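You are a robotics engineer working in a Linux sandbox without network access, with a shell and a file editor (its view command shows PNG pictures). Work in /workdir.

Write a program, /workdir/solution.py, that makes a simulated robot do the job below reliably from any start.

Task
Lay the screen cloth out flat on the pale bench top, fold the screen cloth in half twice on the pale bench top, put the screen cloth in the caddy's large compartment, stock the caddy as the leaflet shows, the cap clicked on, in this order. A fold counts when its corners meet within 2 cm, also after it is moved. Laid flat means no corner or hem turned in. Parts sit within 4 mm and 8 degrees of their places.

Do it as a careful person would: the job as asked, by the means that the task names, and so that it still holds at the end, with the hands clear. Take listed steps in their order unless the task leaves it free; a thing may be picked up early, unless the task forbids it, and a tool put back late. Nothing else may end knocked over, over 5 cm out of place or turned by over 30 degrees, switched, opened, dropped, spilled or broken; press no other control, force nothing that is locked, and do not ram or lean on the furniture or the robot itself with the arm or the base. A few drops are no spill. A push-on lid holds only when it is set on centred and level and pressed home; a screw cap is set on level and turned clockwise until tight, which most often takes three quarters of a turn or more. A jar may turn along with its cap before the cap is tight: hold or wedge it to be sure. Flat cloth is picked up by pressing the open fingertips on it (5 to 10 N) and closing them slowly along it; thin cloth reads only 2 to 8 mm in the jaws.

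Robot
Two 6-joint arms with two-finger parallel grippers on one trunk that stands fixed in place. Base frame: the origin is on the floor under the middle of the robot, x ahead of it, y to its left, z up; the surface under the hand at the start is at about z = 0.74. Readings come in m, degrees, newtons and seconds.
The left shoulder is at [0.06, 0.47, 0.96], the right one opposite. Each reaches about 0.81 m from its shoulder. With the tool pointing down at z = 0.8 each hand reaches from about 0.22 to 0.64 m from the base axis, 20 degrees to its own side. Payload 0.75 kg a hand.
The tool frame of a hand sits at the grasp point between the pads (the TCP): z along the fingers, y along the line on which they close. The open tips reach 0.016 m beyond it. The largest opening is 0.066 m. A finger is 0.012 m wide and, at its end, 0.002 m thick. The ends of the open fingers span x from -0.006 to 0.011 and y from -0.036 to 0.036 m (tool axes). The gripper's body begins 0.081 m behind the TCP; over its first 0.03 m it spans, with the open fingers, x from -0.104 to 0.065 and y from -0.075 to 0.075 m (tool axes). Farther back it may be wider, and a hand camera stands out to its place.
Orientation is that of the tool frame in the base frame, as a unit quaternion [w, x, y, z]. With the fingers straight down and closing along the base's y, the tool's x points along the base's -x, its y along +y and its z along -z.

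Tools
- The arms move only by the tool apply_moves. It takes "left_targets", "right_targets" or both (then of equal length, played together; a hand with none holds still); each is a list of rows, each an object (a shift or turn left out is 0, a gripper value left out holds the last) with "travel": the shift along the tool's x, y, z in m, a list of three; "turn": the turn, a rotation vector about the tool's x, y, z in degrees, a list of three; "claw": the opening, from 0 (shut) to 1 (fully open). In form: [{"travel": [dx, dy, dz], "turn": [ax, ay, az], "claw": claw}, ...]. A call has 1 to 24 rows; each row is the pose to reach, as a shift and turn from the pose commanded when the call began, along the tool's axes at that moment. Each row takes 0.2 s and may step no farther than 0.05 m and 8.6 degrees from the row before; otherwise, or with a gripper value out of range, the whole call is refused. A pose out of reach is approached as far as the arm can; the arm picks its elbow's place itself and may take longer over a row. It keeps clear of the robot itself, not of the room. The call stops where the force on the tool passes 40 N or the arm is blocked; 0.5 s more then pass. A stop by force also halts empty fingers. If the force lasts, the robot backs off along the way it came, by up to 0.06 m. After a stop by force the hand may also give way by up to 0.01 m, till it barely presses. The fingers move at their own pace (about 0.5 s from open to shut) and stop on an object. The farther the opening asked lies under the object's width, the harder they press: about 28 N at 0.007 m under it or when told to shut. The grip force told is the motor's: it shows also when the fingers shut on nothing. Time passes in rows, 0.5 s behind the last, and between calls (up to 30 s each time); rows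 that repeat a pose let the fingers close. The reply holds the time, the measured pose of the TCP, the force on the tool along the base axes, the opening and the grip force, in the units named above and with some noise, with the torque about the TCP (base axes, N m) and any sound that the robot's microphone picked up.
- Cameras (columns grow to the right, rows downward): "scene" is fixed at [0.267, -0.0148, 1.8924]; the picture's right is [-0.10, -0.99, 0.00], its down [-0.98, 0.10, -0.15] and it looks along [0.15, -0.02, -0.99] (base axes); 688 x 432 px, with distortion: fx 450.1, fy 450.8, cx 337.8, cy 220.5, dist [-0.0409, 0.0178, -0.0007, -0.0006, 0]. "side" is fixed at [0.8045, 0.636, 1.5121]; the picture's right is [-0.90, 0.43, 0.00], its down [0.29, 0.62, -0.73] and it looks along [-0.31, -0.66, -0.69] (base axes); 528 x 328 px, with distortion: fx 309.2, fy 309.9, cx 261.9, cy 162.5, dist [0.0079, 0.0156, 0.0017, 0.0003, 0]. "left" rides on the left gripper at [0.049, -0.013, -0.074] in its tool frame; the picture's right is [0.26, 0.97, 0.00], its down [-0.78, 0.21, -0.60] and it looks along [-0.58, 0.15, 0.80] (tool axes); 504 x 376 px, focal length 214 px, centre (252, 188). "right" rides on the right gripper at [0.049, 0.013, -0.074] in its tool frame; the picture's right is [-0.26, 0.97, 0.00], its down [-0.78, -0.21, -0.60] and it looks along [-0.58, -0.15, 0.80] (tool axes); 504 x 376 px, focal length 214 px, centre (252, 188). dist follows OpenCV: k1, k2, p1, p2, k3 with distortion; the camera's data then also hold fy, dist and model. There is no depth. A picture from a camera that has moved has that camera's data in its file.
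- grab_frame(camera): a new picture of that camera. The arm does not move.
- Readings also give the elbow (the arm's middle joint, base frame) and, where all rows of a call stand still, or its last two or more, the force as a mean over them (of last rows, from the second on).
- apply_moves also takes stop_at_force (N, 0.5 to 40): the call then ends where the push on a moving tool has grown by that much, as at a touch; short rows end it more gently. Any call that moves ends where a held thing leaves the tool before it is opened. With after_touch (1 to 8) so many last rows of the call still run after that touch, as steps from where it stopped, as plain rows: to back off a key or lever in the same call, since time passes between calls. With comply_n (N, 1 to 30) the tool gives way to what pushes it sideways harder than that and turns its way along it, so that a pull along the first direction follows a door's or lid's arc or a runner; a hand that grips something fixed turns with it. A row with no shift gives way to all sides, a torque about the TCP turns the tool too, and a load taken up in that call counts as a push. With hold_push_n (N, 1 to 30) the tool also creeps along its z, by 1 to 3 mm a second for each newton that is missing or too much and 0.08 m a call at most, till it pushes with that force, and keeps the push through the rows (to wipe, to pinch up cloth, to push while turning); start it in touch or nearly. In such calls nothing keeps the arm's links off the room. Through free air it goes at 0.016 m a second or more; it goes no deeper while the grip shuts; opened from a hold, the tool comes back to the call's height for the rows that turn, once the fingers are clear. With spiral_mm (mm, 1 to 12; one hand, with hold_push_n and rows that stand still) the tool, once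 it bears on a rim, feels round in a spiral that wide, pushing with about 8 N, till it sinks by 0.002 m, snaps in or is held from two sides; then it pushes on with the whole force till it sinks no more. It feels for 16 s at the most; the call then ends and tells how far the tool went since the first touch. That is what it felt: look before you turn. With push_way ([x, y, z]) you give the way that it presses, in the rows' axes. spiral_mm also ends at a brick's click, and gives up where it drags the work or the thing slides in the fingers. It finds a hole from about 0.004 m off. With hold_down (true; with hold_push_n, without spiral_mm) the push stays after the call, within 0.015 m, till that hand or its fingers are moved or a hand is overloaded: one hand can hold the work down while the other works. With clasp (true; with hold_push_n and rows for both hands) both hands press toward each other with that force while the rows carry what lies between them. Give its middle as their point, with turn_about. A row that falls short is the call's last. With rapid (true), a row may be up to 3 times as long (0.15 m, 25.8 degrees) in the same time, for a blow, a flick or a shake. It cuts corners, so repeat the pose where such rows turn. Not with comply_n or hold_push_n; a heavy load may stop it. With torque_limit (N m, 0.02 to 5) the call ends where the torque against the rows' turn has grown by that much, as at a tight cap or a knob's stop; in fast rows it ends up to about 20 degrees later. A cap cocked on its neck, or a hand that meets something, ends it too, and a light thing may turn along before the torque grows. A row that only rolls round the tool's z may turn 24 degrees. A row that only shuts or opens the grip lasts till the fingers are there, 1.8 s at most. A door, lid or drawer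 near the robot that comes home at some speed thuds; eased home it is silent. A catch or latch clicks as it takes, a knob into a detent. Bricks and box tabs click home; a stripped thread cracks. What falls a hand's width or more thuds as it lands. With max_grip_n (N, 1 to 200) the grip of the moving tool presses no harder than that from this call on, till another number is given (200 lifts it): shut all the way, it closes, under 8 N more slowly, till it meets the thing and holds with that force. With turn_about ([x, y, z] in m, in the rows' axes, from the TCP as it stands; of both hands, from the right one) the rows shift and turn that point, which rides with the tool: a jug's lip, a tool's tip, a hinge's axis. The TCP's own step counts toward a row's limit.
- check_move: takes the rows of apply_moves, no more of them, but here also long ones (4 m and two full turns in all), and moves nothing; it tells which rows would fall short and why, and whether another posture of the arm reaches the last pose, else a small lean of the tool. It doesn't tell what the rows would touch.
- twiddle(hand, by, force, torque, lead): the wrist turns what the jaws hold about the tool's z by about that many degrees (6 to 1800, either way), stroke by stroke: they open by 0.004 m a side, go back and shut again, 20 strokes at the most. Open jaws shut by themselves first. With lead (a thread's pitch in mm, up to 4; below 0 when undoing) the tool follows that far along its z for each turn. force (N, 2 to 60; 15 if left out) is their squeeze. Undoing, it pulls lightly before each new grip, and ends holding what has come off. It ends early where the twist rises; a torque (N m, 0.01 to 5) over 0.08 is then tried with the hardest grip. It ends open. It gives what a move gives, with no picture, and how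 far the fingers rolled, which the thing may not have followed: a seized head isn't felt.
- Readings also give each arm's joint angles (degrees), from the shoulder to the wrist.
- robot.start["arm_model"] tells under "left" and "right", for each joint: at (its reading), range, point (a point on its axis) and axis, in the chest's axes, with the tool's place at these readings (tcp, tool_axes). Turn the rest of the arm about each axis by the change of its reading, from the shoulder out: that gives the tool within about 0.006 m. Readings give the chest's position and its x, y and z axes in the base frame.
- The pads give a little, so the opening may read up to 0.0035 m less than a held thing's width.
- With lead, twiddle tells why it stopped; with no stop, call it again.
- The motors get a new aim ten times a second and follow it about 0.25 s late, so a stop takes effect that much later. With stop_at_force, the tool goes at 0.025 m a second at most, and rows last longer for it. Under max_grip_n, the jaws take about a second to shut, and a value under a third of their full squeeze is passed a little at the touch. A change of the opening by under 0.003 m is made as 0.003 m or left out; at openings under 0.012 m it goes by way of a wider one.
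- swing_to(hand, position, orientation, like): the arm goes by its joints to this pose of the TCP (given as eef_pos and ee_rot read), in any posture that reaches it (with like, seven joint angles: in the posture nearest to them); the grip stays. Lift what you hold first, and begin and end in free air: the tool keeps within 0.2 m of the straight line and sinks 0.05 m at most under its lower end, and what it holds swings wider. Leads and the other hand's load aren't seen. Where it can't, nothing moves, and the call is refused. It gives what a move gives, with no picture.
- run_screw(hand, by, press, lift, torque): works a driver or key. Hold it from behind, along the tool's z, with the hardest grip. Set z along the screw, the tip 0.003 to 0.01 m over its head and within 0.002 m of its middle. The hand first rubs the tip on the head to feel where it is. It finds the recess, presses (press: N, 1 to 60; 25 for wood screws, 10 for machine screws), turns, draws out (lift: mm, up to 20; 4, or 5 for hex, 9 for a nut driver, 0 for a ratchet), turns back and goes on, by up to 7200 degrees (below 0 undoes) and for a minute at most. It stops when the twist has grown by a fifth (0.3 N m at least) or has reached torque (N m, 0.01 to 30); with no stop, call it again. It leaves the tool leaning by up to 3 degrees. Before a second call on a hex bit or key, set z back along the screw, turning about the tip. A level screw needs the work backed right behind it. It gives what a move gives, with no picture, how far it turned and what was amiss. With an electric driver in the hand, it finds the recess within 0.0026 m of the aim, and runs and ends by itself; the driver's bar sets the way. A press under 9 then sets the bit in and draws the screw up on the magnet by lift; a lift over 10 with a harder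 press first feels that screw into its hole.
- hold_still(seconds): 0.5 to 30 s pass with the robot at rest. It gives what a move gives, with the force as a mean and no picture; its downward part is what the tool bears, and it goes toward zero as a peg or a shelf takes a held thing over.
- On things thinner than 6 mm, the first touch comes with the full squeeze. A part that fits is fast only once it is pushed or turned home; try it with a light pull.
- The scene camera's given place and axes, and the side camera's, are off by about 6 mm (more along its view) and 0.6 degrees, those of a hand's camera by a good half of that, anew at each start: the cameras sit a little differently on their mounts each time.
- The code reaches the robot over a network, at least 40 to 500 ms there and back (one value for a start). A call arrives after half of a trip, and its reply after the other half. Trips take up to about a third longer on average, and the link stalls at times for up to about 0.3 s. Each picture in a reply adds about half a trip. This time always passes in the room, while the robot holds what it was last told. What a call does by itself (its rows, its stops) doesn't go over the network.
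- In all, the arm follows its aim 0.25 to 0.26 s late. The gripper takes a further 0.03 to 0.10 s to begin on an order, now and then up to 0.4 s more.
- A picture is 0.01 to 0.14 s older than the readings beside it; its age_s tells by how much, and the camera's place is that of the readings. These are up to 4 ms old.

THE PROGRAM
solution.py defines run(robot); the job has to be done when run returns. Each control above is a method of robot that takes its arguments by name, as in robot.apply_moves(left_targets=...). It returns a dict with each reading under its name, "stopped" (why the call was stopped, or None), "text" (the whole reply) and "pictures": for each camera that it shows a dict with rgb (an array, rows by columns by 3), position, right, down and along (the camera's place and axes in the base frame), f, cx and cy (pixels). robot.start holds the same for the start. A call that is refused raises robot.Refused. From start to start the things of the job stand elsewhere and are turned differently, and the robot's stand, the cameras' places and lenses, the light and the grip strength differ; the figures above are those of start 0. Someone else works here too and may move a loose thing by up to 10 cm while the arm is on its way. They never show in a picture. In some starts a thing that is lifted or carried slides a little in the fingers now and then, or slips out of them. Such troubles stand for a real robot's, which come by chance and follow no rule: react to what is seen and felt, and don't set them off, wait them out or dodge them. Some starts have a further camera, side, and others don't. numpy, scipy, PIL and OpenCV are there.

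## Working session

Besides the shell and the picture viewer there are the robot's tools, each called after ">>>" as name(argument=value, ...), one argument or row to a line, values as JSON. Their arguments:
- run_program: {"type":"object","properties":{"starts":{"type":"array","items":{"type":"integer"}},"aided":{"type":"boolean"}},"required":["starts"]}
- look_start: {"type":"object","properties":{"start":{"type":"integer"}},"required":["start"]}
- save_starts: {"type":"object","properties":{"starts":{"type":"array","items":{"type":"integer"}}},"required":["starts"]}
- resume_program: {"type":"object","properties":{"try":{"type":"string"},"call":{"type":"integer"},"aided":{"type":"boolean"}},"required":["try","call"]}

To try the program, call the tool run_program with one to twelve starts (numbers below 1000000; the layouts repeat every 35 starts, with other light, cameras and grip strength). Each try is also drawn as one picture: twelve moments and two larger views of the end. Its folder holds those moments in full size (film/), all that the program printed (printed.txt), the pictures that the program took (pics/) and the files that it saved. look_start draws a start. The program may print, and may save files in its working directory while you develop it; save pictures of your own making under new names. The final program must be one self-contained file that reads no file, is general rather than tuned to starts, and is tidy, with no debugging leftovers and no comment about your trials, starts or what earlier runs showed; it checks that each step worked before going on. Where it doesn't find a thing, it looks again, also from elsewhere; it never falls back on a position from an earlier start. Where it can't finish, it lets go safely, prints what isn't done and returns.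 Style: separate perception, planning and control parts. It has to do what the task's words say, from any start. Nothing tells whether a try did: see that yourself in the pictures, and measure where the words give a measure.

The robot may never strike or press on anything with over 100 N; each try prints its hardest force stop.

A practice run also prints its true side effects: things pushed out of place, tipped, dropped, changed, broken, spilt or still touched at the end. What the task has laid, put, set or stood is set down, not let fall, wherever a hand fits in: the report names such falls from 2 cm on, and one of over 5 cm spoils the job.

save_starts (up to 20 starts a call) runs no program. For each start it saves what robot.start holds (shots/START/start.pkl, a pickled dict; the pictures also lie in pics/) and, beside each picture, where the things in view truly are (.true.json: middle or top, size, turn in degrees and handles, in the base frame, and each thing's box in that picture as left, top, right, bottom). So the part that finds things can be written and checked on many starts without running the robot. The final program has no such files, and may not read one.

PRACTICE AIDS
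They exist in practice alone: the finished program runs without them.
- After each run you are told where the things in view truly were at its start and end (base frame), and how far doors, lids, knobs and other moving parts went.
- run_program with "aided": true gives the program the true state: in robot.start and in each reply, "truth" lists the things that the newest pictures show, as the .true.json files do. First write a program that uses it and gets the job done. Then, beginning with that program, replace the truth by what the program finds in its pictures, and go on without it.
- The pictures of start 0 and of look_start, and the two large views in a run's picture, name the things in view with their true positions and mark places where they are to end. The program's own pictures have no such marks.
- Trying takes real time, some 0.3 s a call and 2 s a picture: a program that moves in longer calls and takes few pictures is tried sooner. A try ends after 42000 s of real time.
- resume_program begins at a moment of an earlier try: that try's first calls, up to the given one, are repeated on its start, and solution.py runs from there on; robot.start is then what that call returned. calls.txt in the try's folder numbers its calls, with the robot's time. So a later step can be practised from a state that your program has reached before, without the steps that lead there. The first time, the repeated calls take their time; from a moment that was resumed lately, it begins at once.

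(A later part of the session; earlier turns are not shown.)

```bash
cd /workdir; cat src/52_part_skills.py src/62_part_jobs.py
```

```text
# ======================================================================================
# Control: taking, carrying and seating parts
# ======================================================================================

PART_GRIP = 16                    # N: enough to carry and seat a part, and gentle on the cap and the bulb
NUDGES = [(-0.7, 0), (-3, 0), (-1, 2), (-1, -2), (1.8, 0),      # mm away from the shoulder and across, to find a hole
          (1, 3), (1, -3), (-4, 3), (-4, -3)]


class Handler:
    """One hand's work on one part, from the first look to letting go."""

    def __init__(self, rig, bench, part, plan):
        self.rig, self.bench, self.part, self.plan = rig, bench, part, plan
        self.side, self.arm = plan.side, rig.arms[plan.side]
        self.grip = self.held = self.view = None          # the part is at self.held with the hand at self.grip
        self.crispest = 0.5                               # how clearly it has shown there at best

    def pose_for(self, foot):
        return pose_to_put(self.grip, self.held, Sighting(self.part, foot, UP), self.plan.put_yaw)

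    @property
    def foot(self):
        return self.held.carried(self.grip, self.arm.pose).foot

    def check_hold(self):
        if self.arm.width < self.part.grip_width * 0.6 or "left the" in (self.rig.reply["stopped"] or ""):
            self.held = None
            raise Mishap(f"the {self.part.name} is not in the fingers")

    def go(self, path):
        stopped = self.rig.play({self.side: path})["stopped"]
        self.check_hold()
        if stopped or length(self.arm.pose.tip - self.arm.goal.tip) > 0.025:
            self.rig.resume(self.side)
            raise Mishap(f"the hand fell short: {stopped}")

    def go_to(self, pose, speed=0.08):
        self.go(straight(self.arm.goal, pose, speed))

    def take(self):
        """Look once more from close by, then grip the part."""
        rig, plan, expected = self.rig, self.plan, self.bench.loose[self.part]
        rig.fetch(self.side, drawn_back(grasp_pose(expected, plan.take_yaw, plan.lean)), FULL_OPENING)
        seen = self.bench.update_from_hand(rig.look(self.side), self.part)
        log('take', self.part.name, plan.side, plan.lean, plan.take_yaw, plan.put_yaw, 'seen', seen and (mm(seen.foot), round(seen.tilt), round(float(seen.score), 2)), true_part(rig, self.part))  #D
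        if seen is None:
            del self.bench.loose[self.part]
            raise Mishap(f"the {self.part.name} is not where it was")
        if length(seen.middle - expected.middle) > 0.012 or seen.axis @ expected.axis < 0.96:
            raise Mishap(f"the {self.part.name} has moved")
        pose = grasp_pose(seen, plan.take_yaw, plan.lean)
        if rig.move(self.side, drawn_back(pose), pose, speed=0.12, opening=wide_opening(self.part))["stopped"]:
            raise Mishap(f"the hand met something on its way to the {self.part.name}")
        rig.settle(self.side)
        if length(self.arm.pose.tip - pose.tip) > 0.004:
            raise Mishap(f"the hand does not get to the {self.part.name}")
        across = self.arm.pose.axes[:, 1]
        self.grip, self.held = self.arm.pose, replace(seen, foot=seen.foot + across * ((self.arm.pose.place - seen.middle) @ across))
        rig.grip({self.side: 0.0}, rows=1, max_grip_n=PART_GRIP)
        log('gripped', self.arm.width, true_part(rig, self.part))  #D
        self.check_hold()
        del self.bench.loose[self.part]

    def lift(self):
        """Raise the part to carrying height, upright."""
        if self.held.standing:
            self.go_to(self.arm.goal.shifted(UP * (CARRY_Z - self.held.foot[2])))
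        else:
            self.go(self.checked(raising_path(self.arm.errors, self.grip, self.held, self.bench.solids())))
        self.inspect()
        if self.foot[2] < CARRY_Z - 0.006:
            self.go_to(self.arm.goal.shifted(UP * (CARRY_Z - self.foot[2])))
            self.inspect()

    def checked(self, path):
        if path is None:
            raise Mishap(f"there is no way to carry the {self.part.name}")
        return path

    def inspect(self):
        """See how the part sits in the fingers now, and give the picture without it."""
        self.view, hand = self.rig.look(self.side), self.arm.pose
        guess = self.held.carried(self.grip, hand)
        keep(self.view, 'held', self)  #D
        seen = fit_held(self.view, guess, hand)
        log('inspect', 'shift', mm(hand.local(seen.foot) - hand.local(guess.foot)), 'tilt %.1f' % seen.tilt, 'score %.2f' % seen.score, 'foot', mm(seen.foot), 'w', self.arm.width, true_part(self.rig, self.part))  #D
        shot(self.view, 'held', seen.pieces())  #D
        if seen.score < 0.8 * self.crispest:
            raise Mishap(f"the {self.part.name} sits badly in the fingers")
        self.grip, self.held, self.crispest = hand, seen, max(seen.score, self.crispest)
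        return hide(self.view, seen, margin=4)

    def carry(self, pose):
        hand = self.arm.goal
        self.go(self.checked(carry_path(self.arm.errors, hand, self.held.carried(self.grip, hand), pose, self.bench.solids())))

    def lower(self, deepest):
        """Go down by small steps till the hand lags behind because the part bears on something."""
        for _ in range(int(deepest / 0.003)):
            if self.arm.pose.tip[2] - self.arm.goal.tip[2] > 0.0015:
                break
            self.go_to(self.arm.goal.shifted(-UP * 0.003), speed=0.02)

    def let_go(self):
        self.rig.grip({self.side: narrow_opening(self.part)}, rows=3)
        self.held = None
        self.rig.withdraw(self.side)

    def set_down(self, foot):
        """Stand the part on the bench, and see that it stays up."""
        self.carry(self.pose_for(at_height(foot, CARRY_Z)))
        self.inspect()
        self.go_to(self.pose_for(foot + UP * 0.016))
        self.inspect()
        self.rig.ease_down(self.side, self.pose_for(foot + UP * 0.004))
        self.go_to(self.pose_for(foot - UP * 0.002), speed=0.02)
        self.lower(0.012)
        log('down', mm(self.arm.pose.tip - self.arm.goal.tip), self.arm.force, true_part(self.rig, self.part))  #D
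        self.bench.loose[self.part] = resting(self.part, foot, foot[2])
        self.let_go()
        self.bench.update_from_hand(self.rig.look(self.side), self.part)
        log('set', mm(foot), true_part(self.rig, self.part))  #D

    def stand_up(self):
        self.lift()
        self.set_down(self.plan.goal.foot)

    def lay_down(self):
        """Take a lying part to where it can be stood up."""
        pose = grasp_pose(self.plan.goal, self.plan.put_yaw, self.plan.lean)
        self.go_to(self.arm.goal.shifted(UP * 0.045))
        self.carry(pose.shifted(UP * 0.045))
        self.go_to(pose, speed=0.05)
        self.bench.loose[self.part] = self.plan.goal
        self.let_go()

    def find_socket(self):
        """Bring the part beside its socket and see where the middle of its rim is."""
        bench = self.bench
        above = self.pose_for(at_height(bench.seat(self.part).foot, OVER_CADDY_Z))
        self.carry(peeping_pose(self.arm.errors, bench, self.grip, self.held, self.view, above, bench.solids()))
        view = bench.without_seated(self.inspect())
        caddy, shine = fit_sockets(view, bench.caddy, self.part, [part for part in SOCKETS if part not in bench.seated])
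        log('socket', mm(caddy.middle - bench.caddy.middle), 'shine %.2f' % shine, 'share %.2f' % rim_in_view(view, caddy, self.part).mean(), mm(caddy.place(SOCKETS[self.part][0])))  #D
        shot(view, 'socket', [(rim_points(caddy, self.part), None)])  #D
        if shine < 0.1:
            raise Mishap(f"the socket of the {self.part.name} cannot be seen")
        bench.note_caddy(caddy)
        return rim_points(caddy, self.part).mean(0)

    def find_collar(self):
        """Bring the cap over the bottle and see where the middle of the bottle's collar is."""
        bottle = self.bench.seat(BOTTLE)
        beside = bottle.at(BOTTLE.height + 0.016) + 0.06 * unit(at_height(self.foot - bottle.foot, 0))
        if self.foot[2] < bottle.at(COLLAR)[2]:
            self.carry(self.pose_for(at_height(beside, OVER_CADDY_Z + 0.04)))
            self.go_to(self.pose_for(beside))
        self.go_to(self.pose_for(bottle.at(BOTTLE.height + 0.016)))
        seen = fit_seated(self.inspect(), bottle, CADDY.top)
        log('bottle', mm(seen.at(COLLAR)), '%.2f tilt %.1f' % (seen.score, seen.tilt), true_part(self.rig, BOTTLE))  #D
        shot(self.view, 'bottle', seen.pieces())  #D
        if seen.score < 0.4:
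            raise Mishap(f"the {BOTTLE.name} cannot be seen in its socket")
        self.go_to(self.pose_for(seen.at(BOTTLE.height + 0.008)))
        return seen.at(COLLAR)

    def gets_down(self, rim, depth):
        """Lower the part's foot so far below a rim; False if the hand lags behind."""
        self.go_to(self.pose_for(rim - UP * depth), speed=0.03)
        log('sunk', depth, mm(self.foot - rim), self.arm.force, true_part(self.rig, self.part))  #D
        return self.foot[2] < rim[2] - depth + min(depth / 2, 0.006)

    def sink(self, find_hole, depths):
        """Lower the part's foot into a hole by stages, trying round about if it bears on the rim."""
        for nudge in NUDGES:
            hole = find_hole()
            aim = hole + rot_z(heading(hole - SHOULDER[self.side])) @ at_height(nudge, 0) / 1000
            aim += at_height(0.0015 * self.arm.goal.axes[:, 2], 0)       # seen aslant, the foot seems too far ahead
            self.go_to(self.pose_for(aim + UP * 0.015))
            self.inspect()
            self.rig.ease_down(self.side, self.pose_for(aim + UP * 0.003))
            log('above', mm(self.foot - hole), true_part(self.rig, self.part))  #D
            if all(self.gets_down(aim, depth) for depth in depths):
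                return
            self.go_to(self.pose_for(aim + UP * 0.022))
        raise Mishap(f"the {self.part.name} does not go in")

    def seat(self):
        """Stand the part in its socket."""
        self.lift()
        self.sink(self.find_socket, (0.009, 0.015, SOCKETS[self.part][1] - LINING + 0.001))
        self.let_go()

    def put_on_bottle(self):
        """Set the cap on the bottle's collar."""
        self.lift()
        self.sink(self.find_collar, [0.009])
        self.go_to(self.arm.goal.shifted(-UP * 0.003), speed=0.03)
        self.let_go()


def press_cap(rig, top):
    """Press on the top of the cap with the right hand's shut fingers; True if it clicks."""
    arm, radial = rig.arms["right"], heading(top - SHOULDER["right"])
    pose = reaching(arm.errors, top + at_height(0.005 * direction(radial), 0.0), radial, tilt=6)
    push = -UP - at_height(0.35 * direction(radial), 0)             # the soft arm gives outwards
    rig.fetch("right", pose.shifted(UP * 0.04), 0.0)
    rig.move("right", pose.shifted(UP * 0.016))
    rig.ease_down("right", pose.shifted(UP * 0.004))
    rig.move("right", pose, speed=0.02)
    idle = arm.force[2]
    for depth in np.arange(0.01, 0.085, 0.008):
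        stopped = rig.move("right", pose.shifted(push * depth), speed=0.03)["stopped"]
        log('press', round(depth, 3), mm(arm.pose.tip - pose.tip), arm.force, true_part(rig, CAP))  #D
        if stopped or "snap" in rig.heard or abs(arm.force[2] - idle) > 30 or length(arm.pose.tip - pose.tip) > 0.009:
            break
    rig.move("right", pose, pose.shifted(UP * 0.02), speed=0.05)
    rig.withdraw("right")
    return "snap" in rig.heard


# ======================================================================================
# The job: clearing room and stocking the caddy
# ======================================================================================

STOCKING_ORDER = (BOTTLE, CAP, BRUSH, TUBE, BULB)
SEARCH_POSES = [("left", 5, 0.33), ("left", 5, 0.5), ("left", 35, 0.5), ("left", 45, 0.34),
                ("right", 55, 0.4), ("right", 35, 0.5), ("right", 5, 0.42), ("right", -15, 0.3)]


def survey(rig, bench):
    """Look at the whole bench with the arms out of the way."""
    rig.stow(*SIDES)
    bench.update(rig.look("scene", 2))


def hand_views(rig, z=0.97):
    """Pictures of the bench from the hands' cameras, one at a time."""
    for side, azimuth, reach in SEARCH_POSES:
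        rig.fetch(side, polar_pose(side, azimuth, reach, z), FULL_OPENING)
        yield rig.look(side)


def find_bench(rig, scene):
    """The bench with the caddy and the tray on it; what the scene camera does not show, the hands' cameras look for."""
    bench, views = Bench(scene), hand_views(rig, 1.05)
    while not (bench.caddy and bench.tray):
        view = next(views, None)
        if view is None:
            raise Trouble("the caddy and the tray cannot both be found")
        bench.update_boxes(view, only_missing=True)
        survey(rig, bench)
    return bench


def search(rig, bench, part):
    """If it is not known where a part is, look for it from above and then with the hands' cameras."""
    if part not in bench.loose:
        survey(rig, bench)
    return part in bench.loose or any(bench.update_from_hand(view, part) for view in hand_views(rig))


def locate(rig, bench, part):
    if not search(rig, bench, part):
        raise Trouble(f"the {part.name} cannot be found")
    return bench.loose[part]


def handle(rig, bench, part, plan, finish):
    """Take a part and finish with it as told. After a mishap, stand it somewhere if it is still held."""
    handler = Handler(rig, bench, part, plan)
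    try:
        handler.take()
        finish(handler)
        return True
    except Mishap as mishap:
        log('MISHAP', mishap)  #D
        bench.failed[part].append(plan)
        rescue(handler)
        return False


def rescue(handler):
    """Stand a held part on a free spot close by; failing that, lower it where it is."""
    errors, part = handler.arm.errors, handler.part
    with suppress(Mishap):
        if handler.held and handler.view:
            here = handler.held.carried(handler.grip, handler.arm.goal).foot
            handler.go_to(handler.arm.goal.shifted(UP * max(OVER_CADDY_Z - here[2], 0.035 * (part is CAP))))
            for spot in free_spots(handler.bench, part, [], lambda spots: length(spots - here[:2])):
                for _, yaw in grasps(errors, spot, handler.plan.lean, narrow_opening(part), handler.bench.solids()):
                    handler.plan = replace(handler.plan, put_yaw=yaw)
                    if can_turn(errors, handler.arm.goal, handler.pose_for(at_height(spot.foot, CARRY_Z))):
                        return handler.set_down(spot.foot)
    with suppress(Mishap):
        if handler.held:
            log('rescue lowers')  #D
            handler.lower(handler.arm.pose.tip[2] - BENCH_Z)
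    handler.let_go()


def shift_part(rig, bench, part, keep_out, cost):
    """Bring a part to the cheapest free spot that a hand can reach; False if there is no way."""
    plan = plan_shift(rig.errors, bench, locate(rig, bench, part), keep_out, cost)
    if plan:
        handle(rig, bench, part, plan, Handler.stand_up if plan.goal.standing else Handler.lay_down)
    return plan is not None


def make_way(rig, bench, part, keep_out):
    """Move the nearest neighbour of a part that no hand can get at."""
    here = bench.loose[part].middle[:2]
    apart = {other: length(sighting.middle[:2] - here) for other, sighting in bench.loose.items() if other is not part}
    return any(shift_part(rig, bench, other, keep_out + [Solid(here, 0, radius=0.17)], lambda spots: length(spots - here))
               for other in sorted(apart, key=lambda other: (other is BRUSH, apart[other])) if apart[other] < 0.16)


def clear_room(rig, bench):
    """Stand the parts aside that are in the way of the work on the cloth. One that the cloth covers has to wait."""
    left_out, patience = [], {part: min(len(plans) + 2, 12) for part, plans in bench.failed.items()}
    for _ in range(12):
        survey(rig, bench)
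        in_way = [part for part in bench.in_the_way() if part not in left_out and len(bench.failed[part]) < patience[part]]
        if not in_way:
            break
        part = max(in_way, key=lambda part: bench.loose[part].middle[1])
        here, keep_out = bench.loose[part].middle[:2], [bench.work_area(0.09)]
        no_nearer = [Solid(here - [0, 1], 0, half=(1, 1.05))]
        if not (shift_part(rig, bench, part, keep_out, lambda spots: length(spots - here) - spots[:, 1])
                or shift_part(rig, bench, part, no_nearer, lambda spots: length(spots - SHOULDER["left"][:2]))):
            left_out.append(part)


def stock_part(rig, bench, part):
    """Put one part in its place, by way of the middle of the bench if the right hand cannot reach it."""
    relay = lambda spots: length(spots - [bench.corner[0] + 0.14, -0.06])
    for _ in range(12):
        survey(rig, bench)
        sighting, rig.heard = locate(rig, bench, part), ""
        plan = sighting.standing and plan_transfer(rig.errors["right"], bench, sighting, [bench.seat(part)], bench.failed[part])
        if plan and plan.cost < 8:
            if handle(rig, bench, part, plan, Handler.put_on_bottle if part is CAP else Handler.seat):
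                seen = bench.in_seat(rig.look("right"), part)
                if seen:
                    if part is CAP:
                        click_cap(rig, seen)
                    return bench.seated.append(part)
        elif not shift_part(rig, bench, part, [], relay) and not make_way(rig, bench, part, []):
            raise Trouble(f"no hand can get at the {part.name}")
    raise Trouble(f"the {part.name} could not be put in its place")


def click_cap(rig, cap):
    if "snap" not in rig.heard and not any(press_cap(rig, cap.at(CAP.height)) for _ in range(3)):
        raise Trouble("the cap does not click on")


def still_seated(rig, bench, part):
    """Look at a part in the caddy from above, from up to three sides."""
    place = bench.seat(part).foot[:2]
    for turn in (0, -35, 35):
        yaw = heading(place - SHOULDER["right"][:2]) + turn
        pose = reaching(rig.arms["right"].errors, at_height(place - 0.01 * direction(yaw), SAFE_Z), yaw)
        if pose:
            rig.fetch("right", pose, FULL_OPENING)
            if bench.in_seat(rig.look("right"), part):
                return True
    return False


def stock_caddy(rig, bench):
    """Put all the parts in their places, then see that they are all still there."""
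    for _ in range(3):
        for part in STOCKING_ORDER:
            if part not in bench.seated:
                stock_part(rig, bench, part)
                log('STOCKED', part.name)  #D
        for part in STOCKING_ORDER[::-1]:
            under_cap = part is BOTTLE and CAP in bench.seated
            if not under_cap and not still_seated(rig, bench, part):
                bench.seated.remove(part)
        if len(bench.seated) == len(STOCKING_ORDER):
            return
    raise Trouble("the parts do not stay in their places")
```

```bash
cd /workdir/dev; python3 - <<'E'
s=open('t12.py').read()
s=s[:s.index('_handle=handle')].replace('CAP_T=2300','CAP_T=4500')
s+='''_run=run
def run(robot):
    try: _run(robot)
    except Exception: log(traceback.format_exc())
    log('real',time.time()-T0)
'''
open('t13.py','w').write(s)
E
python3 build.py dbg.py t12.py; cat d9.py | head -40; timeout 550 python3 d9.py 2>&1 | tail -20
```

```text
from dry import *
rig=make(); b=bench_at(0,0.05); b.cloth=rect([0.42,-0.1],0,0.294,0.294); S.look_at_cloth=lambda *a:None
for c in b.cloth.full_corners():
    for k in range(2): print(S.stroke_corner(rig,b,c,k,k==0),end=' '); rig.stow(*S.SIDES)
b.cloth=rect([0.43,-0.035],146,0.147,0.27); b.fold_faces=S.direction(146)
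try: S.straighten_fold(rig,b)
except S.Mishap as m: print(m)
rig.stow(*S.SIDES); b.cloth=rect([0.43,-0.035],146,0.147,0.294); S.fold_again(rig,b); rig.stow(*S.SIDES)
S.FOUR_LAYERS=0.004; b.fold_faces=S.direction(146); S.fold_again(rig,b); rig.stow(*S.SIDES)
print(open('log.txt').read()[-5500:])
[120 t278] tipped right 45
[120 t278] tipped left 10
[120 t278] F2 plan [382.3, -1.0] -32 [30, -7] [[350.7, -71.0], [464.3, -89.0]] -99
[124 t287] pinched {'left': ([382.3, -1.0], -32, 30, 0.0032, [0.0, 0.0, 1.0], 0, 1)}
[126 t292] MISHAP the fingers have not caught the cloth
[127 t293] site [407.5, -80.0] -99 cost 0.7
[127 t293] tipped right 45
[127 t293] tipped left 10
[127 t293] F2 plan [382.3, -1.0] -32 [30, -7] [[350.7, -71.0], [464.3, -89.0]] -99
[131 t301] pinched {'left': ([382.3, -1.0], -32, 30, 0.0032, [0.0, 0.0, 1.0], 0, 2)}
[133 t306] MISHAP the fingers have not caught the cloth
[134 t307] site [407.5, -80.0] -99 cost 0.7
[134 t307] tipped right 45
[134 t307] tipped left 10
[134 t307] F2 plan [382.3, -1.0] -32 [30, -7] [[350.7, -71.0], [464.3, -89.0]] -99
[138 t316] pinched {'left': ([382.3, -1.0], -32, 30, 0.0032, [0.0, -0.0, 1.0], 0, 3)}
[139 t317] hold [0.0032]
[145 t329] ridge corners [[280, 30, 741], [574, 30, 741], [574, -264, 741], [280, -264, 741]] gaps [294, 416, 294, 294, 416, 294] open 1 top 0.75 
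[147 t334] hold [0.0032, 0.0032]
```

```bash
cd /workdir/dev; python3 build.py dbg.py t13.py; nproc; df -h /workdir | tail -1
```

```text
2
/dev/vda        252G   21G   61G  25% /
```

>>> run_program(
  starts=[151,152,153,154,155,156,157,158,159,160,161,162],
  aided=true,
)

```text
start 151: the program ran to its end; ended at 4504 s after 1907 calls; force stops 0; side effects: none; picture: runs/110_start151/film.png
truly, at the start (base frame, m): screen cloth middle [0.579, 0.223, 0.762], its own corners [[0.665, 0.24, 0.75], [0.604, 0.257, 0.741], [0.519, 0.227, 0.754], [0.619, 0.107, 0.741]], 18% lying open; pale bench top top [0.645, -0.09, 0.74], turned 90.0 degrees; caddy's large compartment top [0.464, -0.385, 0.744], turned -90.0 degrees; screen cleaner middle [0.52, 0.083, 0.799], turned -132.0 degrees; dusting brush middle [0.33, 0.235, 0.8], turned -90.0 degrees; swab tube middle [0.308, 0.333, 0.789], turned -118.0 degrees; air bulb middle [0.362, 0.023, 0.801], turned 88.0 degrees; pump cap middle [0.455, 0.286, 0.755], turned 101.0 degrees; supplies tray middle [0.33, 0.23, 0.749], turned -90.0 degrees
truly, at the end (base frame, m): screen cloth middle [0.497, -0.019, 0.747], its own corners [[0.542, 0.188, 0.742], [0.425, -0.039, 0.742], [0.544, -0.217, 0.763], [0.367, -0.018, 0.753]], 44% lying open; pale bench top top [0.645, -0.09, 0.74], turned 90.0 degrees; caddy's large compartment top [0.464, -0.385, 0.744], turned -90.0 degrees; screen cleaner middle [0.527, 0.465, 0.799], turned -87.0 degrees; dusting brush middle [0.33, 0.237, 0.8], turned -90.0 degrees; swab tube middle [0.309, 0.335, 0.789], turned -118.0 degrees; air bulb middle [0.366, 0.464, 0.801], turned 148.0 degrees; pump cap middle [0.467, 0.365, 0.755], turned 117.0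 degrees; supplies tray middle [0.33, 0.232, 0.749], turned -90.0 degrees

start 152: the program ran to its end; ended at 1396 s after 665 calls; force stops 0; side effects: none; picture: runs/110_start152/film.png
truly, at the start (base frame, m): screen cloth middle [0.503, 0.07, 0.759], its own corners [[0.599, 0.104, 0.755], [0.54, 0.095, 0.741], [0.407, 0.105, 0.743], [0.541, -0.035, 0.742]], 24% lying open; pale bench top top [0.645, -0.14, 0.74], turned 90.0 degrees; caddy's large compartment top [0.464, -0.435, 0.744], turned -90.0 degrees; screen cleaner middle [0.412, 0.32, 0.799], turned 67.0 degrees; dusting brush middle [0.33, 0.185, 0.8], turned -90.0 degrees; swab tube middle [0.43, 0.211, 0.785], turned -136.0 degrees; air bulb middle [0.306, -0.098, 0.801], turned 3.0 degrees; pump cap middle [0.275, 0.187, 0.755], turned 57.0 degrees; supplies tray middle [0.33, 0.18, 0.749], turned -90.0 degrees
truly, at the end (base frame, m): screen cloth middle [0.462, -0.425, 0.748], its own corners [[0.524, -0.35, 0.747], [0.527, -0.352, 0.747], [0.53, -0.354, 0.758], [0.52, -0.35, 0.749]], 27% lying open; pale bench top top [0.645, -0.14, 0.74], turned 90.0 degrees; caddy's large compartment top [0.464, -0.435, 0.744], turned -90.0 degrees; screen cleaner middle [0.602, -0.359, 0.803], turned 7.0 degrees; dusting brush middle [0.603, -0.406, 0.8], turned -78.0 degrees; swab tube middle [0.603, -0.45, 0.789], turned -149.0 degrees; air bulb middle [0.602, -0.507, 0.805], turned -93.0 degrees; pump cap middle [0.602, -0.359, 0.852], turned 14.0 degrees; supplies tray middle [0.328, 0.18, 0.749], turned -90.0 degrees
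The job is done.

start 153: the program ran to its end; ended at 2976 s after 1210 calls; force stops 0; side effects: none; picture: runs/110_start153/film.png
truly, at the start (base frame, m): screen cloth middle [0.449, 0.064, 0.76], its own corners [[0.562, 0.034, 0.748], [0.526, 0.066, 0.741], [0.411, 0.156, 0.741], [0.365, -0.052, 0.756]], 31% lying open; pale bench top top [0.645, -0.19, 0.74], turned 90.0 degrees; caddy's large compartment top [0.464, -0.485, 0.744], turned -90.0 degrees; screen cleaner middle [0.316, 0.168, 0.803], turned -154.0 degrees; dusting brush middle [0.326, 0.107, 0.8], turned -91.0 degrees; swab tube middle [0.415, 0.219, 0.785], turned -88.0 degrees; air bulb middle [0.552, -0.05, 0.801], turned -76.0 degrees; pump cap middle [0.551, 0.15, 0.755], turned 159.0 degrees; supplies tray middle [0.326, 0.102, 0.749], turned -91.0 degrees
truly, at the end (base frame, m): screen cloth middle [0.463, -0.481, 0.748], its own corners [[0.532, -0.418, 0.751], [0.517, -0.422, 0.747], [0.529, -0.41, 0.745], [0.532, -0.411, 0.751]], 26% lying open; pale bench top top [0.645, -0.19, 0.74], turned 90.0 degrees; caddy's large compartment top [0.464, -0.485, 0.744], turned -90.0 degrees; screen cleaner middle [0.603, -0.409, 0.803], turned 175.0 degrees; dusting brush middle [0.603, -0.457, 0.8], turned -86.0 degrees; swab tube middle [0.603, -0.501, 0.789], turned -88.0 degrees; air bulb middle [0.603, -0.557, 0.805], turned -121.0 degrees; pump cap middle [0.603, -0.409, 0.852], turned 79.0 degrees; supplies tray middle [0.326, 0.102, 0.749], turned -91.0 degrees
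The job is done.

start 154: the program ran to its end; ended at 1419 s after 673 calls; force stops 0; side effects: none; picture: runs/110_start154/film.png
truly, at the start (base frame, m): screen cloth middle [0.519, 0.09, 0.757], its own corners [[0.632, 0.109, 0.747], [0.574, 0.131, 0.741], [0.459, 0.155, 0.741], [0.518, -0.058, 0.755]], 33% lying open; pale bench top top [0.645, -0.14, 0.74], turned 90.0 degrees; caddy's large compartment top [0.464, -0.435, 0.744], turned -90.0 degrees; screen cleaner middle [0.312, 0.353, 0.799], turned -164.0 degrees; dusting brush middle [0.318, 0.165, 0.8], turned -92.0 degrees; swab tube middle [0.295, 0.08, 0.789], turned -117.0 degrees; air bulb middle [0.409, 0.056, 0.801], turned 52.0 degrees; pump cap middle [0.501, 0.192, 0.755], turned 163.0 degrees; supplies tray middle [0.317, 0.16, 0.749], turned -92.0 degrees
truly, at the end (base frame, m): screen cloth middle [0.464, -0.429, 0.748], its own corners [[0.532, -0.36, 0.745], [0.528, -0.361, 0.755], [0.533, -0.356, 0.753], [0.531, -0.355, 0.747]], 27% lying open; pale bench top top [0.645, -0.14, 0.74], turned 90.0 degrees; caddy's large compartment top [0.464, -0.435, 0.744], turned -90.0 degrees; screen cleaner middle [0.604, -0.359, 0.803], turned 136.0 degrees; dusting brush middle [0.603, -0.406, 0.8], turned -108.0 degrees; swab tube middle [0.602, -0.45, 0.789], turned -101.0 degrees; air bulb middle [0.603, -0.507, 0.805], turned -8.0 degrees; pump cap middle [0.604, -0.359, 0.852], turned 164.0 degrees; supplies tray middle [0.317, 0.16, 0.749], turned -92.0 degrees
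The job is done.

start 155: the program ran to its end; ended at 4534 s after 1802 calls; force stops 2, the hardest at 40 N; side effects: none; picture: runs/110_start155/film.png
truly, at the start (base frame, m): screen cloth middle [0.544, 0.108, 0.761], its own corners [[0.654, 0.121, 0.746], [0.589, 0.147, 0.741], [0.501, 0.196, 0.741], [0.56, 0.063, 0.765]], 26% lying open; pale bench top top [0.645, -0.14, 0.74], turned 90.0 degrees; caddy's large compartment top [0.464, -0.435, 0.744], turned -90.0 degrees; screen cleaner middle [0.395, 0.247, 0.799], turned 92.0 degrees; dusting brush middle [0.33, 0.185, 0.8], turned -90.0 degrees; swab tube middle [0.311, 0.237, 0.789], turned 68.0 degrees; air bulb middle [0.486, 0.224, 0.801], turned 28.0 degrees; pump cap middle [0.509, -0.031, 0.755], turned -147.0 degrees; supplies tray middle [0.33, 0.18, 0.749], turned -90.0 degrees
truly, at the end (base frame, m): screen cloth middle [0.381, -0.104, 0.747], its own corners [[0.516, -0.236, 0.741], [0.46, 0.028, 0.741], [0.267, 0.032, 0.748], [0.265, -0.221, 0.746]], 70% lying open; pale bench top top [0.645, -0.14, 0.74], turned 90.0 degrees; caddy's large compartment top [0.464, -0.435, 0.744], turned -90.0 degrees; screen cleaner middle [0.395, 0.247, 0.799], turned 92.0 degrees; dusting brush middle [0.33, 0.185, 0.8], turned -90.0 degrees; swab tube middle [0.311, 0.237, 0.789], turned 68.0 degrees; air bulb middle [0.485, 0.418, 0.801], turned 53.0 degrees; pump cap middle [0.509, 0.298, 0.755], turned -13.0 degrees; supplies tray middle [0.33, 0.18, 0.749], turned -90.0 degrees

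start 156: the program ran to its end; ended at 1980 s after 911 calls; force stops 0; side effects: none; picture: runs/110_start156/film.png
truly, at the start (base frame, m): screen cloth middle [0.55, 0.122, 0.759], its own corners [[0.661, 0.113, 0.746], [0.61, 0.147, 0.741], [0.466, 0.17, 0.742], [0.537, -0.005, 0.773]], 28% lying open; pale bench top top [0.645, -0.19, 0.74], turned 90.0 degrees; caddy's large compartment top [0.464, -0.485, 0.744], turned -90.0 degrees; screen cleaner middle [0.504, 0.196, 0.799], turned -27.0 degrees; dusting brush middle [0.306, 0.123, 0.8], turned -90.0 degrees; swab tube middle [0.43, -0.054, 0.785], turned -78.0 degrees; air bulb middle [0.461, 0.066, 0.801], turned -179.0 degrees; pump cap middle [0.509, -0.047, 0.755], turned -10.0 degrees; supplies tray middle [0.306, 0.118, 0.749], turned -90.0 degrees
truly, at the end (base frame, m): screen cloth middle [0.46, -0.475, 0.748], its own corners [[0.522, -0.398, 0.749], [0.524, -0.402, 0.747], [0.527, -0.406, 0.759], [0.521, -0.399, 0.75]], 26% lying open; pale bench top top [0.645, -0.19, 0.74], turned 90.0 degrees; caddy's large compartment top [0.464, -0.485, 0.744], turned -90.0 degrees; screen cleaner middle [0.603, -0.409, 0.803], turned -27.0 degrees; dusting brush middle [0.603, -0.457, 0.8], turned -121.0 degrees; swab tube middle [0.603, -0.501, 0.789], turned -23.0 degrees; air bulb middle [0.602, -0.557, 0.805], turned 105.0 degrees; pump cap middle [0.603, -0.409, 0.852], turned 163.0 degrees; supplies tray middle [0.306, 0.118, 0.749], turned -91.0 degrees
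The job is done.

start 157: the program ran to its end; ended at 1512 s after 759 calls; force stops 0; side effects: none; picture: runs/110_start157/film.png
truly, at the start (base frame, m): screen cloth middle [0.498, 0.191, 0.757], its own corners [[0.613, 0.16, 0.756], [0.559, 0.209, 0.741], [0.435, 0.287, 0.746], [0.409, 0.077, 0.749]], 30% lying open; pale bench top top [0.645, -0.09, 0.74], turned 90.0 degrees; caddy's large compartment top [0.464, -0.385, 0.744], turned -90.0 degrees; screen cleaner middle [0.488, 0.049, 0.799], turned 48.0 degrees; dusting brush middle [0.33, 0.235, 0.8], turned -90.0 degrees; swab tube middle [0.362, 0.051, 0.785], turned 152.0 degrees; air bulb middle [0.431, 0.303, 0.801], turned -142.0 degrees; pump cap middle [0.274, 0.293, 0.755], turned -122.0 degrees; supplies tray middle [0.33, 0.23, 0.749], turned -90.0 degrees
truly, at the end (base frame, m): screen cloth middle [0.463, -0.377, 0.748], its own corners [[0.532, -0.31, 0.752], [0.532, -0.308, 0.745], [0.533, -0.305, 0.749], [0.53, -0.304, 0.753]], 27% lying open; pale bench top top [0.645, -0.09, 0.74], turned 90.0 degrees; caddy's large compartment top [0.464, -0.385, 0.744], turned -90.0 degrees; screen cleaner middle [0.603, -0.31, 0.803], turned 16.0 degrees; dusting brush middle [0.603, -0.357, 0.8], turned -118.0 degrees; swab tube middle [0.604, -0.4, 0.789], turned 168.0 degrees; air bulb middle [0.602, -0.457, 0.805], turned 177.0 degrees; pump cap middle [0.603, -0.31, 0.852], turned 120.0 degrees; supplies tray middle [0.33, 0.23, 0.749], turned -90.0 degrees
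The job is done.

start 158: the program ran to its end; ended at 4416 s after 1884 calls; force stops 0; side effects: none; picture: runs/110_start158/film.png
truly, at the start (base frame, m): screen cloth middle [0.55, 0.182, 0.757], its own corners [[0.665, 0.164, 0.752], [0.611, 0.192, 0.741], [0.502, 0.275, 0.741], [0.504, 0.053, 0.742]], 30% lying open; pale bench top top [0.695, -0.09, 0.74], turned 90.0 degrees; caddy's large compartment top [0.514, -0.385, 0.744], turned -90.0 degrees; screen cleaner middle [0.561, 0.044, 0.799], turned -12.0 degrees; dusting brush middle [0.368, 0.259, 0.8], turned -90.0 degrees; swab tube middle [0.471, 0.228, 0.785], turned 160.0 degrees; air bulb middle [0.368, 0.158, 0.805], turned -90.0 degrees; pump cap middle [0.473, -0.036, 0.755], turned 38.0 degrees; supplies tray middle [0.368, 0.254, 0.749], turned -90.0 degrees
truly, at the end (base frame, m): screen cloth middle [0.514, -0.377, 0.749], its own corners [[0.581, -0.308, 0.752], [0.574, -0.307, 0.756], [0.585, -0.31, 0.745], [0.568, -0.321, 0.747]], 27% lying open; pale bench top top [0.695, -0.09, 0.74], turned 90.0 degrees; caddy's large compartment top [0.514, -0.385, 0.744], turned -90.0 degrees; screen cleaner middle [0.653, -0.309, 0.803], turned -42.0 degrees; dusting brush middle [0.654, -0.357, 0.8], turned -118.0 degrees; swab tube middle [0.654, -0.4, 0.789], turned 146.0 degrees; air bulb middle [0.654, -0.457, 0.805], turned -151.0 degrees; pump cap middle [0.653, -0.309, 0.852], turned -26.0 degrees; supplies tray middle [0.368, 0.254, 0.749], turned -90.0 degrees
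truly, parts that move: door lever turns from 0 (shut) to 40 (open) degrees: -0 at the start, -0 to -0 on the way, -0 at the end
The job is done.

start 159: the program ran to its end; ended at 3250 s after 1379 calls; force stops 0; side effects: none; picture: runs/110_start159/film.png
truly, at the start (base frame, m): screen cloth middle [0.438, 0.072, 0.758], its own corners [[0.557, 0.074, 0.752], [0.485, 0.112, 0.742], [0.398, 0.177, 0.741], [0.415, -0.048, 0.768]], 30% lying open; pale bench top top [0.645, -0.19, 0.74], turned 90.0 degrees; caddy's large compartment top [0.464, -0.485, 0.744], turned -90.0 degrees; screen cleaner middle [0.344, 0.313, 0.799], turned -1.0 degrees; dusting brush middle [0.33, 0.135, 0.8], turned -90.0 degrees; swab tube middle [0.478, 0.137, 0.785], turned 43.0 degrees; air bulb middle [0.485, 0.197, 0.801], turned -95.0 degrees; pump cap middle [0.517, 0.028, 0.755], turned 122.0 degrees; supplies tray middle [0.33, 0.13, 0.749], turned -90.0 degrees; caddy leaflet middle [0.784, -0.207, 0.873], turned -82.0 degrees; cleaning caddy middle [0.5, -0.485, 0.758], turned -90.0 degrees
truly, at the end (base frame, m): screen cloth middle [0.457, -0.484, 0.748], its own corners [[0.524, -0.422, 0.756], [0.51, -0.399, 0.754], [0.512, -0.401, 0.753], [0.514, -0.402, 0.745]], 27% lying open; pale bench top top [0.645, -0.19, 0.74], turned 90.0 degrees; caddy's large compartment top [0.464, -0.485, 0.744], turned -90.0 degrees; screen cleaner middle [0.604, -0.409, 0.803], turned -90.0 degrees; dusting brush middle [0.603, -0.457, 0.8], turned -75.0 degrees; swab tube middle [0.603, -0.5, 0.789], turned -63.0 degrees; air bulb middle [0.603, -0.557, 0.805], turned -141.0 degrees; pump cap middle [0.604, -0.409, 0.852], turned -164.0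 degrees; supplies tray middle [0.33, 0.13, 0.749], turned -90.0 degrees
The job is done.

start 160: the program ran to its end; ended at 4503 s after 1805 calls; force stops 0; side effects: none; picture: runs/110_start160/film.png
truly, at the start (base frame, m): screen cloth middle [0.515, 0.148, 0.762], its own corners [[0.612, 0.183, 0.747], [0.561, 0.202, 0.741], [0.436, 0.192, 0.741], [0.546, 0.013, 0.748]], 24% lying open; pale bench top top [0.645, -0.14, 0.74], turned 90.0 degrees; caddy's large compartment top [0.464, -0.435, 0.744], turned -90.0 degrees; screen cleaner middle [0.472, -0.044, 0.799], turned 46.0 degrees; dusting brush middle [0.312, 0.182, 0.8], turned -87.0 degrees; swab tube middle [0.419, 0.362, 0.785], turned -159.0 degrees; air bulb middle [0.309, 0.033, 0.801], turned 146.0 degrees; pump cap middle [0.322, 0.261, 0.759], turned -81.0 degrees; supplies tray middle [0.312, 0.177, 0.749], turned -87.0 degrees
truly, at the end (base frame, m): screen cloth middle [0.335, -0.149, 0.742], its own corners [[0.358, -0.089, 0.741], [0.456, -0.296, 0.741], [0.374, -0.089, 0.741], [0.234, -0.055, 0.658]], 57% lying open; pale bench top top [0.645, -0.14, 0.74], turned 90.0 degrees; caddy's large compartment top [0.464, -0.435, 0.744], turned -90.0 degrees; screen cleaner middle [0.527, 0.411, 0.799], turned 119.0 degrees; dusting brush middle [0.312, 0.182, 0.8], turned -88.0 degrees; swab tube middle [0.419, 0.362, 0.785], turned -159.0 degrees; air bulb middle [0.329, 0.393, 0.801], turned -152.0 degrees; pump cap middle [0.322, 0.261, 0.759], turned -81.0 degrees; supplies tray middle [0.312, 0.177, 0.749], turned -87.0 degrees

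start 161: the program ran to its end; ended at 4756 s after 2077 calls; force stops 0; side effects: none; picture: runs/110_start161/film.png
truly, at the start (base frame, m): screen cloth middle [0.585, 0.149, 0.774], its own corners [[0.683, 0.144, 0.745], [0.622, 0.162, 0.741], [0.483, 0.165, 0.741], [0.573, 0.073, 0.764]], 19% lying open; pale bench top top [0.695, -0.09, 0.74], turned 90.0 degrees; caddy's large compartment top [0.514, -0.385, 0.744], turned -90.0 degrees; screen cleaner middle [0.466, 0.237, 0.799], turned 12.0 degrees; dusting brush middle [0.369, 0.205, 0.8], turned -94.0 degrees; swab tube middle [0.408, 0.393, 0.785], turned -117.0 degrees; air bulb middle [0.559, 0.123, 0.801], turned -115.0 degrees; pump cap middle [0.535, -0.017, 0.755], turned -63.0 degrees; supplies tray middle [0.369, 0.2, 0.749], turned -94.0 degrees
truly, at the end (base frame, m): screen cloth middle [0.482, -0.072, 0.742], its own corners [[0.314, 0.054, 0.746], [0.36, -0.231, 0.741], [0.648, -0.195, 0.741], [0.592, 0.083, 0.741]], 97% lying open; pale bench top top [0.695, -0.09, 0.74], turned 90.0 degrees; caddy's large compartment top [0.514, -0.385, 0.744], turned -90.0 degrees; screen cleaner middle [0.633, 0.464, 0.799], turned 58.0 degrees; dusting brush middle [0.369, 0.205, 0.8], turned -94.0 degrees; swab tube middle [0.408, 0.393, 0.785], turned -117.0 degrees; air bulb middle [0.468, 0.364, 0.767], turned -18.0 degrees; pump cap middle [0.535, 0.461, 0.755], turned -62.0 degrees; cleaning caddy middle [0.55, -0.385, 0.758], turned -90.0 degrees; caddy leaflet middle [0.859, -0.106, 0.873], turned -103.0 degrees; supplies tray middle [0.369, 0.2, 0.749], turned -94.0 degrees; grey barrel plug middle [0.58, -0.558, 0.745], turned 90.0 degrees

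start 162: the program ran to its end; ended at 4505 s after 1709 calls; force stops 2, the hardest at 47 N; side effects: none; picture: runs/110_start162/film.png
truly, at the start (base frame, m): screen cloth middle [0.508, 0.104, 0.765], its own corners [[0.615, 0.108, 0.749], [0.547, 0.141, 0.741], [0.426, 0.148, 0.745], [0.516, -0.021, 0.778]], 24% lying open; pale bench top top [0.595, -0.19, 0.74], turned 90.0 degrees; caddy's large compartment top [0.414, -0.485, 0.744], turned -90.0 degrees; screen cleaner middle [0.45, 0.039, 0.799], turned -1.0 degrees; dusting brush middle [0.272, 0.123, 0.8], turned -93.0 degrees; swab tube middle [0.412, 0.28, 0.785], turned 40.0 degrees; air bulb middle [0.341, -0.064, 0.801], turned 13.0 degrees; pump cap middle [0.357, 0.244, 0.755], turned 87.0 degrees; supplies tray middle [0.272, 0.118, 0.749], turned -93.0 degrees
truly, at the end (base frame, m): screen cloth middle [0.465, -0.189, 0.751], its own corners [[0.438, -0.348, 0.749], [0.455, -0.197, 0.741], [0.373, -0.012, 0.748], [0.416, -0.213, 0.741]], 30% lying open; pale bench top top [0.595, -0.19, 0.74], turned 90.0 degrees; caddy's large compartment top [0.414, -0.485, 0.744], turned -90.0 degrees; screen cleaner middle [0.487, 0.367, 0.799], turned 29.0 degrees; dusting brush middle [0.272, 0.124, 0.8], turned -93.0 degrees; swab tube middle [0.412, 0.28, 0.785], turned 40.0 degrees; air bulb middle [0.325, 0.365, 0.801], turned 28.0 degrees; pump cap middle [0.357, 0.244, 0.755], turned 87.0 degrees; supplies tray middle [0.272, 0.119, 0.749], turned -93.0 degrees
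```

```bash
cd /workdir/dev; python3 sum6.py 110 v 2>&1 | cut -c1-260 | head -150
```

```text
151 | #0:18 1:42 X42 X42 X44 1:36 Sa64 Dt70 p96/10 p96/10 #10:p98/12 Flip80 Da76 p79 p81 p92/17 p96/11 p98/11 p98/12 k97/12 #20:k97/14 k98/13 k97/14 k98/13 Flip81 Dt71 p88 p98/10 Flip81 Da76 #30:p90 p97/9 97/8F FLAT@1486 48 F1+13 28 F2-53 1:41 Sa44 1:23 St37 X
152 | #0:22 1:22 1:24 Sa37 1:32 St78 X79 Sa84 Dt74 p92/16 #10:p94/12 p96/13 p97/13 k97/7F k97/6F 97/6F FLAT@768 50 F1+16 25 F2+15 26 r11(11) 26 E+15>15 #20:25 C+14 25 END [] real 1761@1395
153 | #0:X29 1:X30 St69 Sa93/8 Da74 p89 p100/5F 100/5F FLAT@516 51 F1+5 26 F2+17 #10:26 26 E-21>21 1:36 Sa47 St73 Da73 p90/4 p92/9 p92/8 p98/4 #20:sl98/4 k97/4 Dt78 p93/5 k93/5 Flip78 Dt66 p78 p89 p92/26 #30:p95/16 p95/16 sl96/16 k95/12 k96/15 k97/4F 97/4F FLA
154 | #0:31 St66 X69 Sa81 1:37 St75 Da73 p74 p76 p77 #10:p94/7 p95/6F p92/5 sl98/6F k98/4F 98/4F FLAT@807 50 F1+4 26 F2+13 26 r7(12) 26 E+13>13 #20:25 C+10 25 END [] real 1734@1418
155 | #0:26 1:27 Sa20 1:33 Sa42 1:28 St24 X24 X26 1:28 #10:St27 Sa64 X19 1:31 X32 Sa33 St35 X36 Sa38 1:38 #20:Sa40 1:31 X31 Sa45 St35 Sa42 St78 Da71 p92/13 p93/20 #30:p98/21 k98/22 k97/15 k97/4 k97/4 Dt76 p92/2 p93/6 p94/3 p94/6 #40:p94/5 p95/6 Flip78 Da73 p93
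156 | #0:29 1:24 St58 X60 X58 X63 Dt32 1:30 Sa73 St96/21 #10:k95/12 Da76 p91/9 p92/11 p93/18 p93/20 p96/17 p98/27 Flip83 Dt77 #20:p92/16 p97/14 p100/17 k99/4F 99/4F FLAT@1336 50 F1+13 25 F2+12 26 r11(13) 26 E+11>11 25 C+14 #30:25 END [] real 2361@1979
157 | #0:31 X32 X33 X34 1:29 Sa43 St45 St92/10 Da74 p86 #10:p94/11 p96/9 p99/8F k98/8F k98/5F 98/5F FLAT@791 50 F1+5 X47 fp50 25 F2+13 #20:25 r7(9) 25 E+12>12 25 C+9 X25 END [] real 1910@1512
158 | #0:28 1:34 1:36 Sa41 St69 Dt67 p81 p92/7 p94/6 p95/5 #10:p96/5 sl96/6F sl97/5F k97/5F 97/6F FLAT@807 50 F1+8 X45 fp50 X49 fp51 #20:26 F2-34 1:41 Sa59 Dt75 p89 p94/6F p96/5F p99/5F k98/5F 98/5F FLAT@1365 #30:50 F1+8 27 F2-44 X28 1:60 X19 1:21 1:26 St31 Sa
159 | #0:27 St90/9 Da76 p80 p94/2 p97/8 sl100/6F k99/6F 99/6F FLAT@500 50 F1+5 #10:26 F2+16 26 r6(9) 26 E-16>16 1:42 X41 X42 1:28 Sa45 St50 Sa69 #20:St92/4 Da80 p92/6 p93/10 p94/5 p99/4F sl98/6F k99/2F k99/4F 99/4F FLAT@1367 #30:49 F1+16 26 F2+20 26 26 E-20>20
160 | #0:25 1:36 Sa23 1:28 1:36 Sa48 St42 X41 X40 X41 #10:Sa45 St69 Da70 p87 p88 p93/16 p94/11 p94/8 p95/11 Da72 #20:p91/13 p93/14 p95/8 X97/12 Da77 p91/15 p90/19 p95/11 p95/12 p95/18 #30:p96/26 Flip75 Da76 p93/6 p92/10 p94/10 p93/14 p92/15 p93/14 k93/15 #40:k
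161 | #0:X32 1:38 Sa46 St46 St87 Dt64 p88 p89 p91/6 p93/7 #10:St84 Dt57 p85 p86 p86 p87 p86 p86 Da73 p96/4 #20:p96/4 p97/4F sl99/3F X99/2F 99/3F FLAT@1067 50 F1+16 26 F2+22 26 26 E-22>22 1:56 #30:X58 X59 X60 X60 X60 1:32 Sa34 1:28 1:30 Sa50 #40:X35 St47 Sa58 S
162 | #0:XX23 XXX25 1:40 X39 1:24 1:26 1:38 St64 Da69 p73 #10:p93/20 p93/20 p97/19 p97/20 k97/16 k97/16 Flip79 Da73 p73 p78 #20:Dt76 p87 p97/9 p98/12 k98/5F 98/5F FLAT@1334 49 F1+7 26 F2+13 26 26 E-10>10 #30:X26 1:34 Sa82 Dt73 p87 p89 p93/6 p95/5 k95/5 k95/5 #
```

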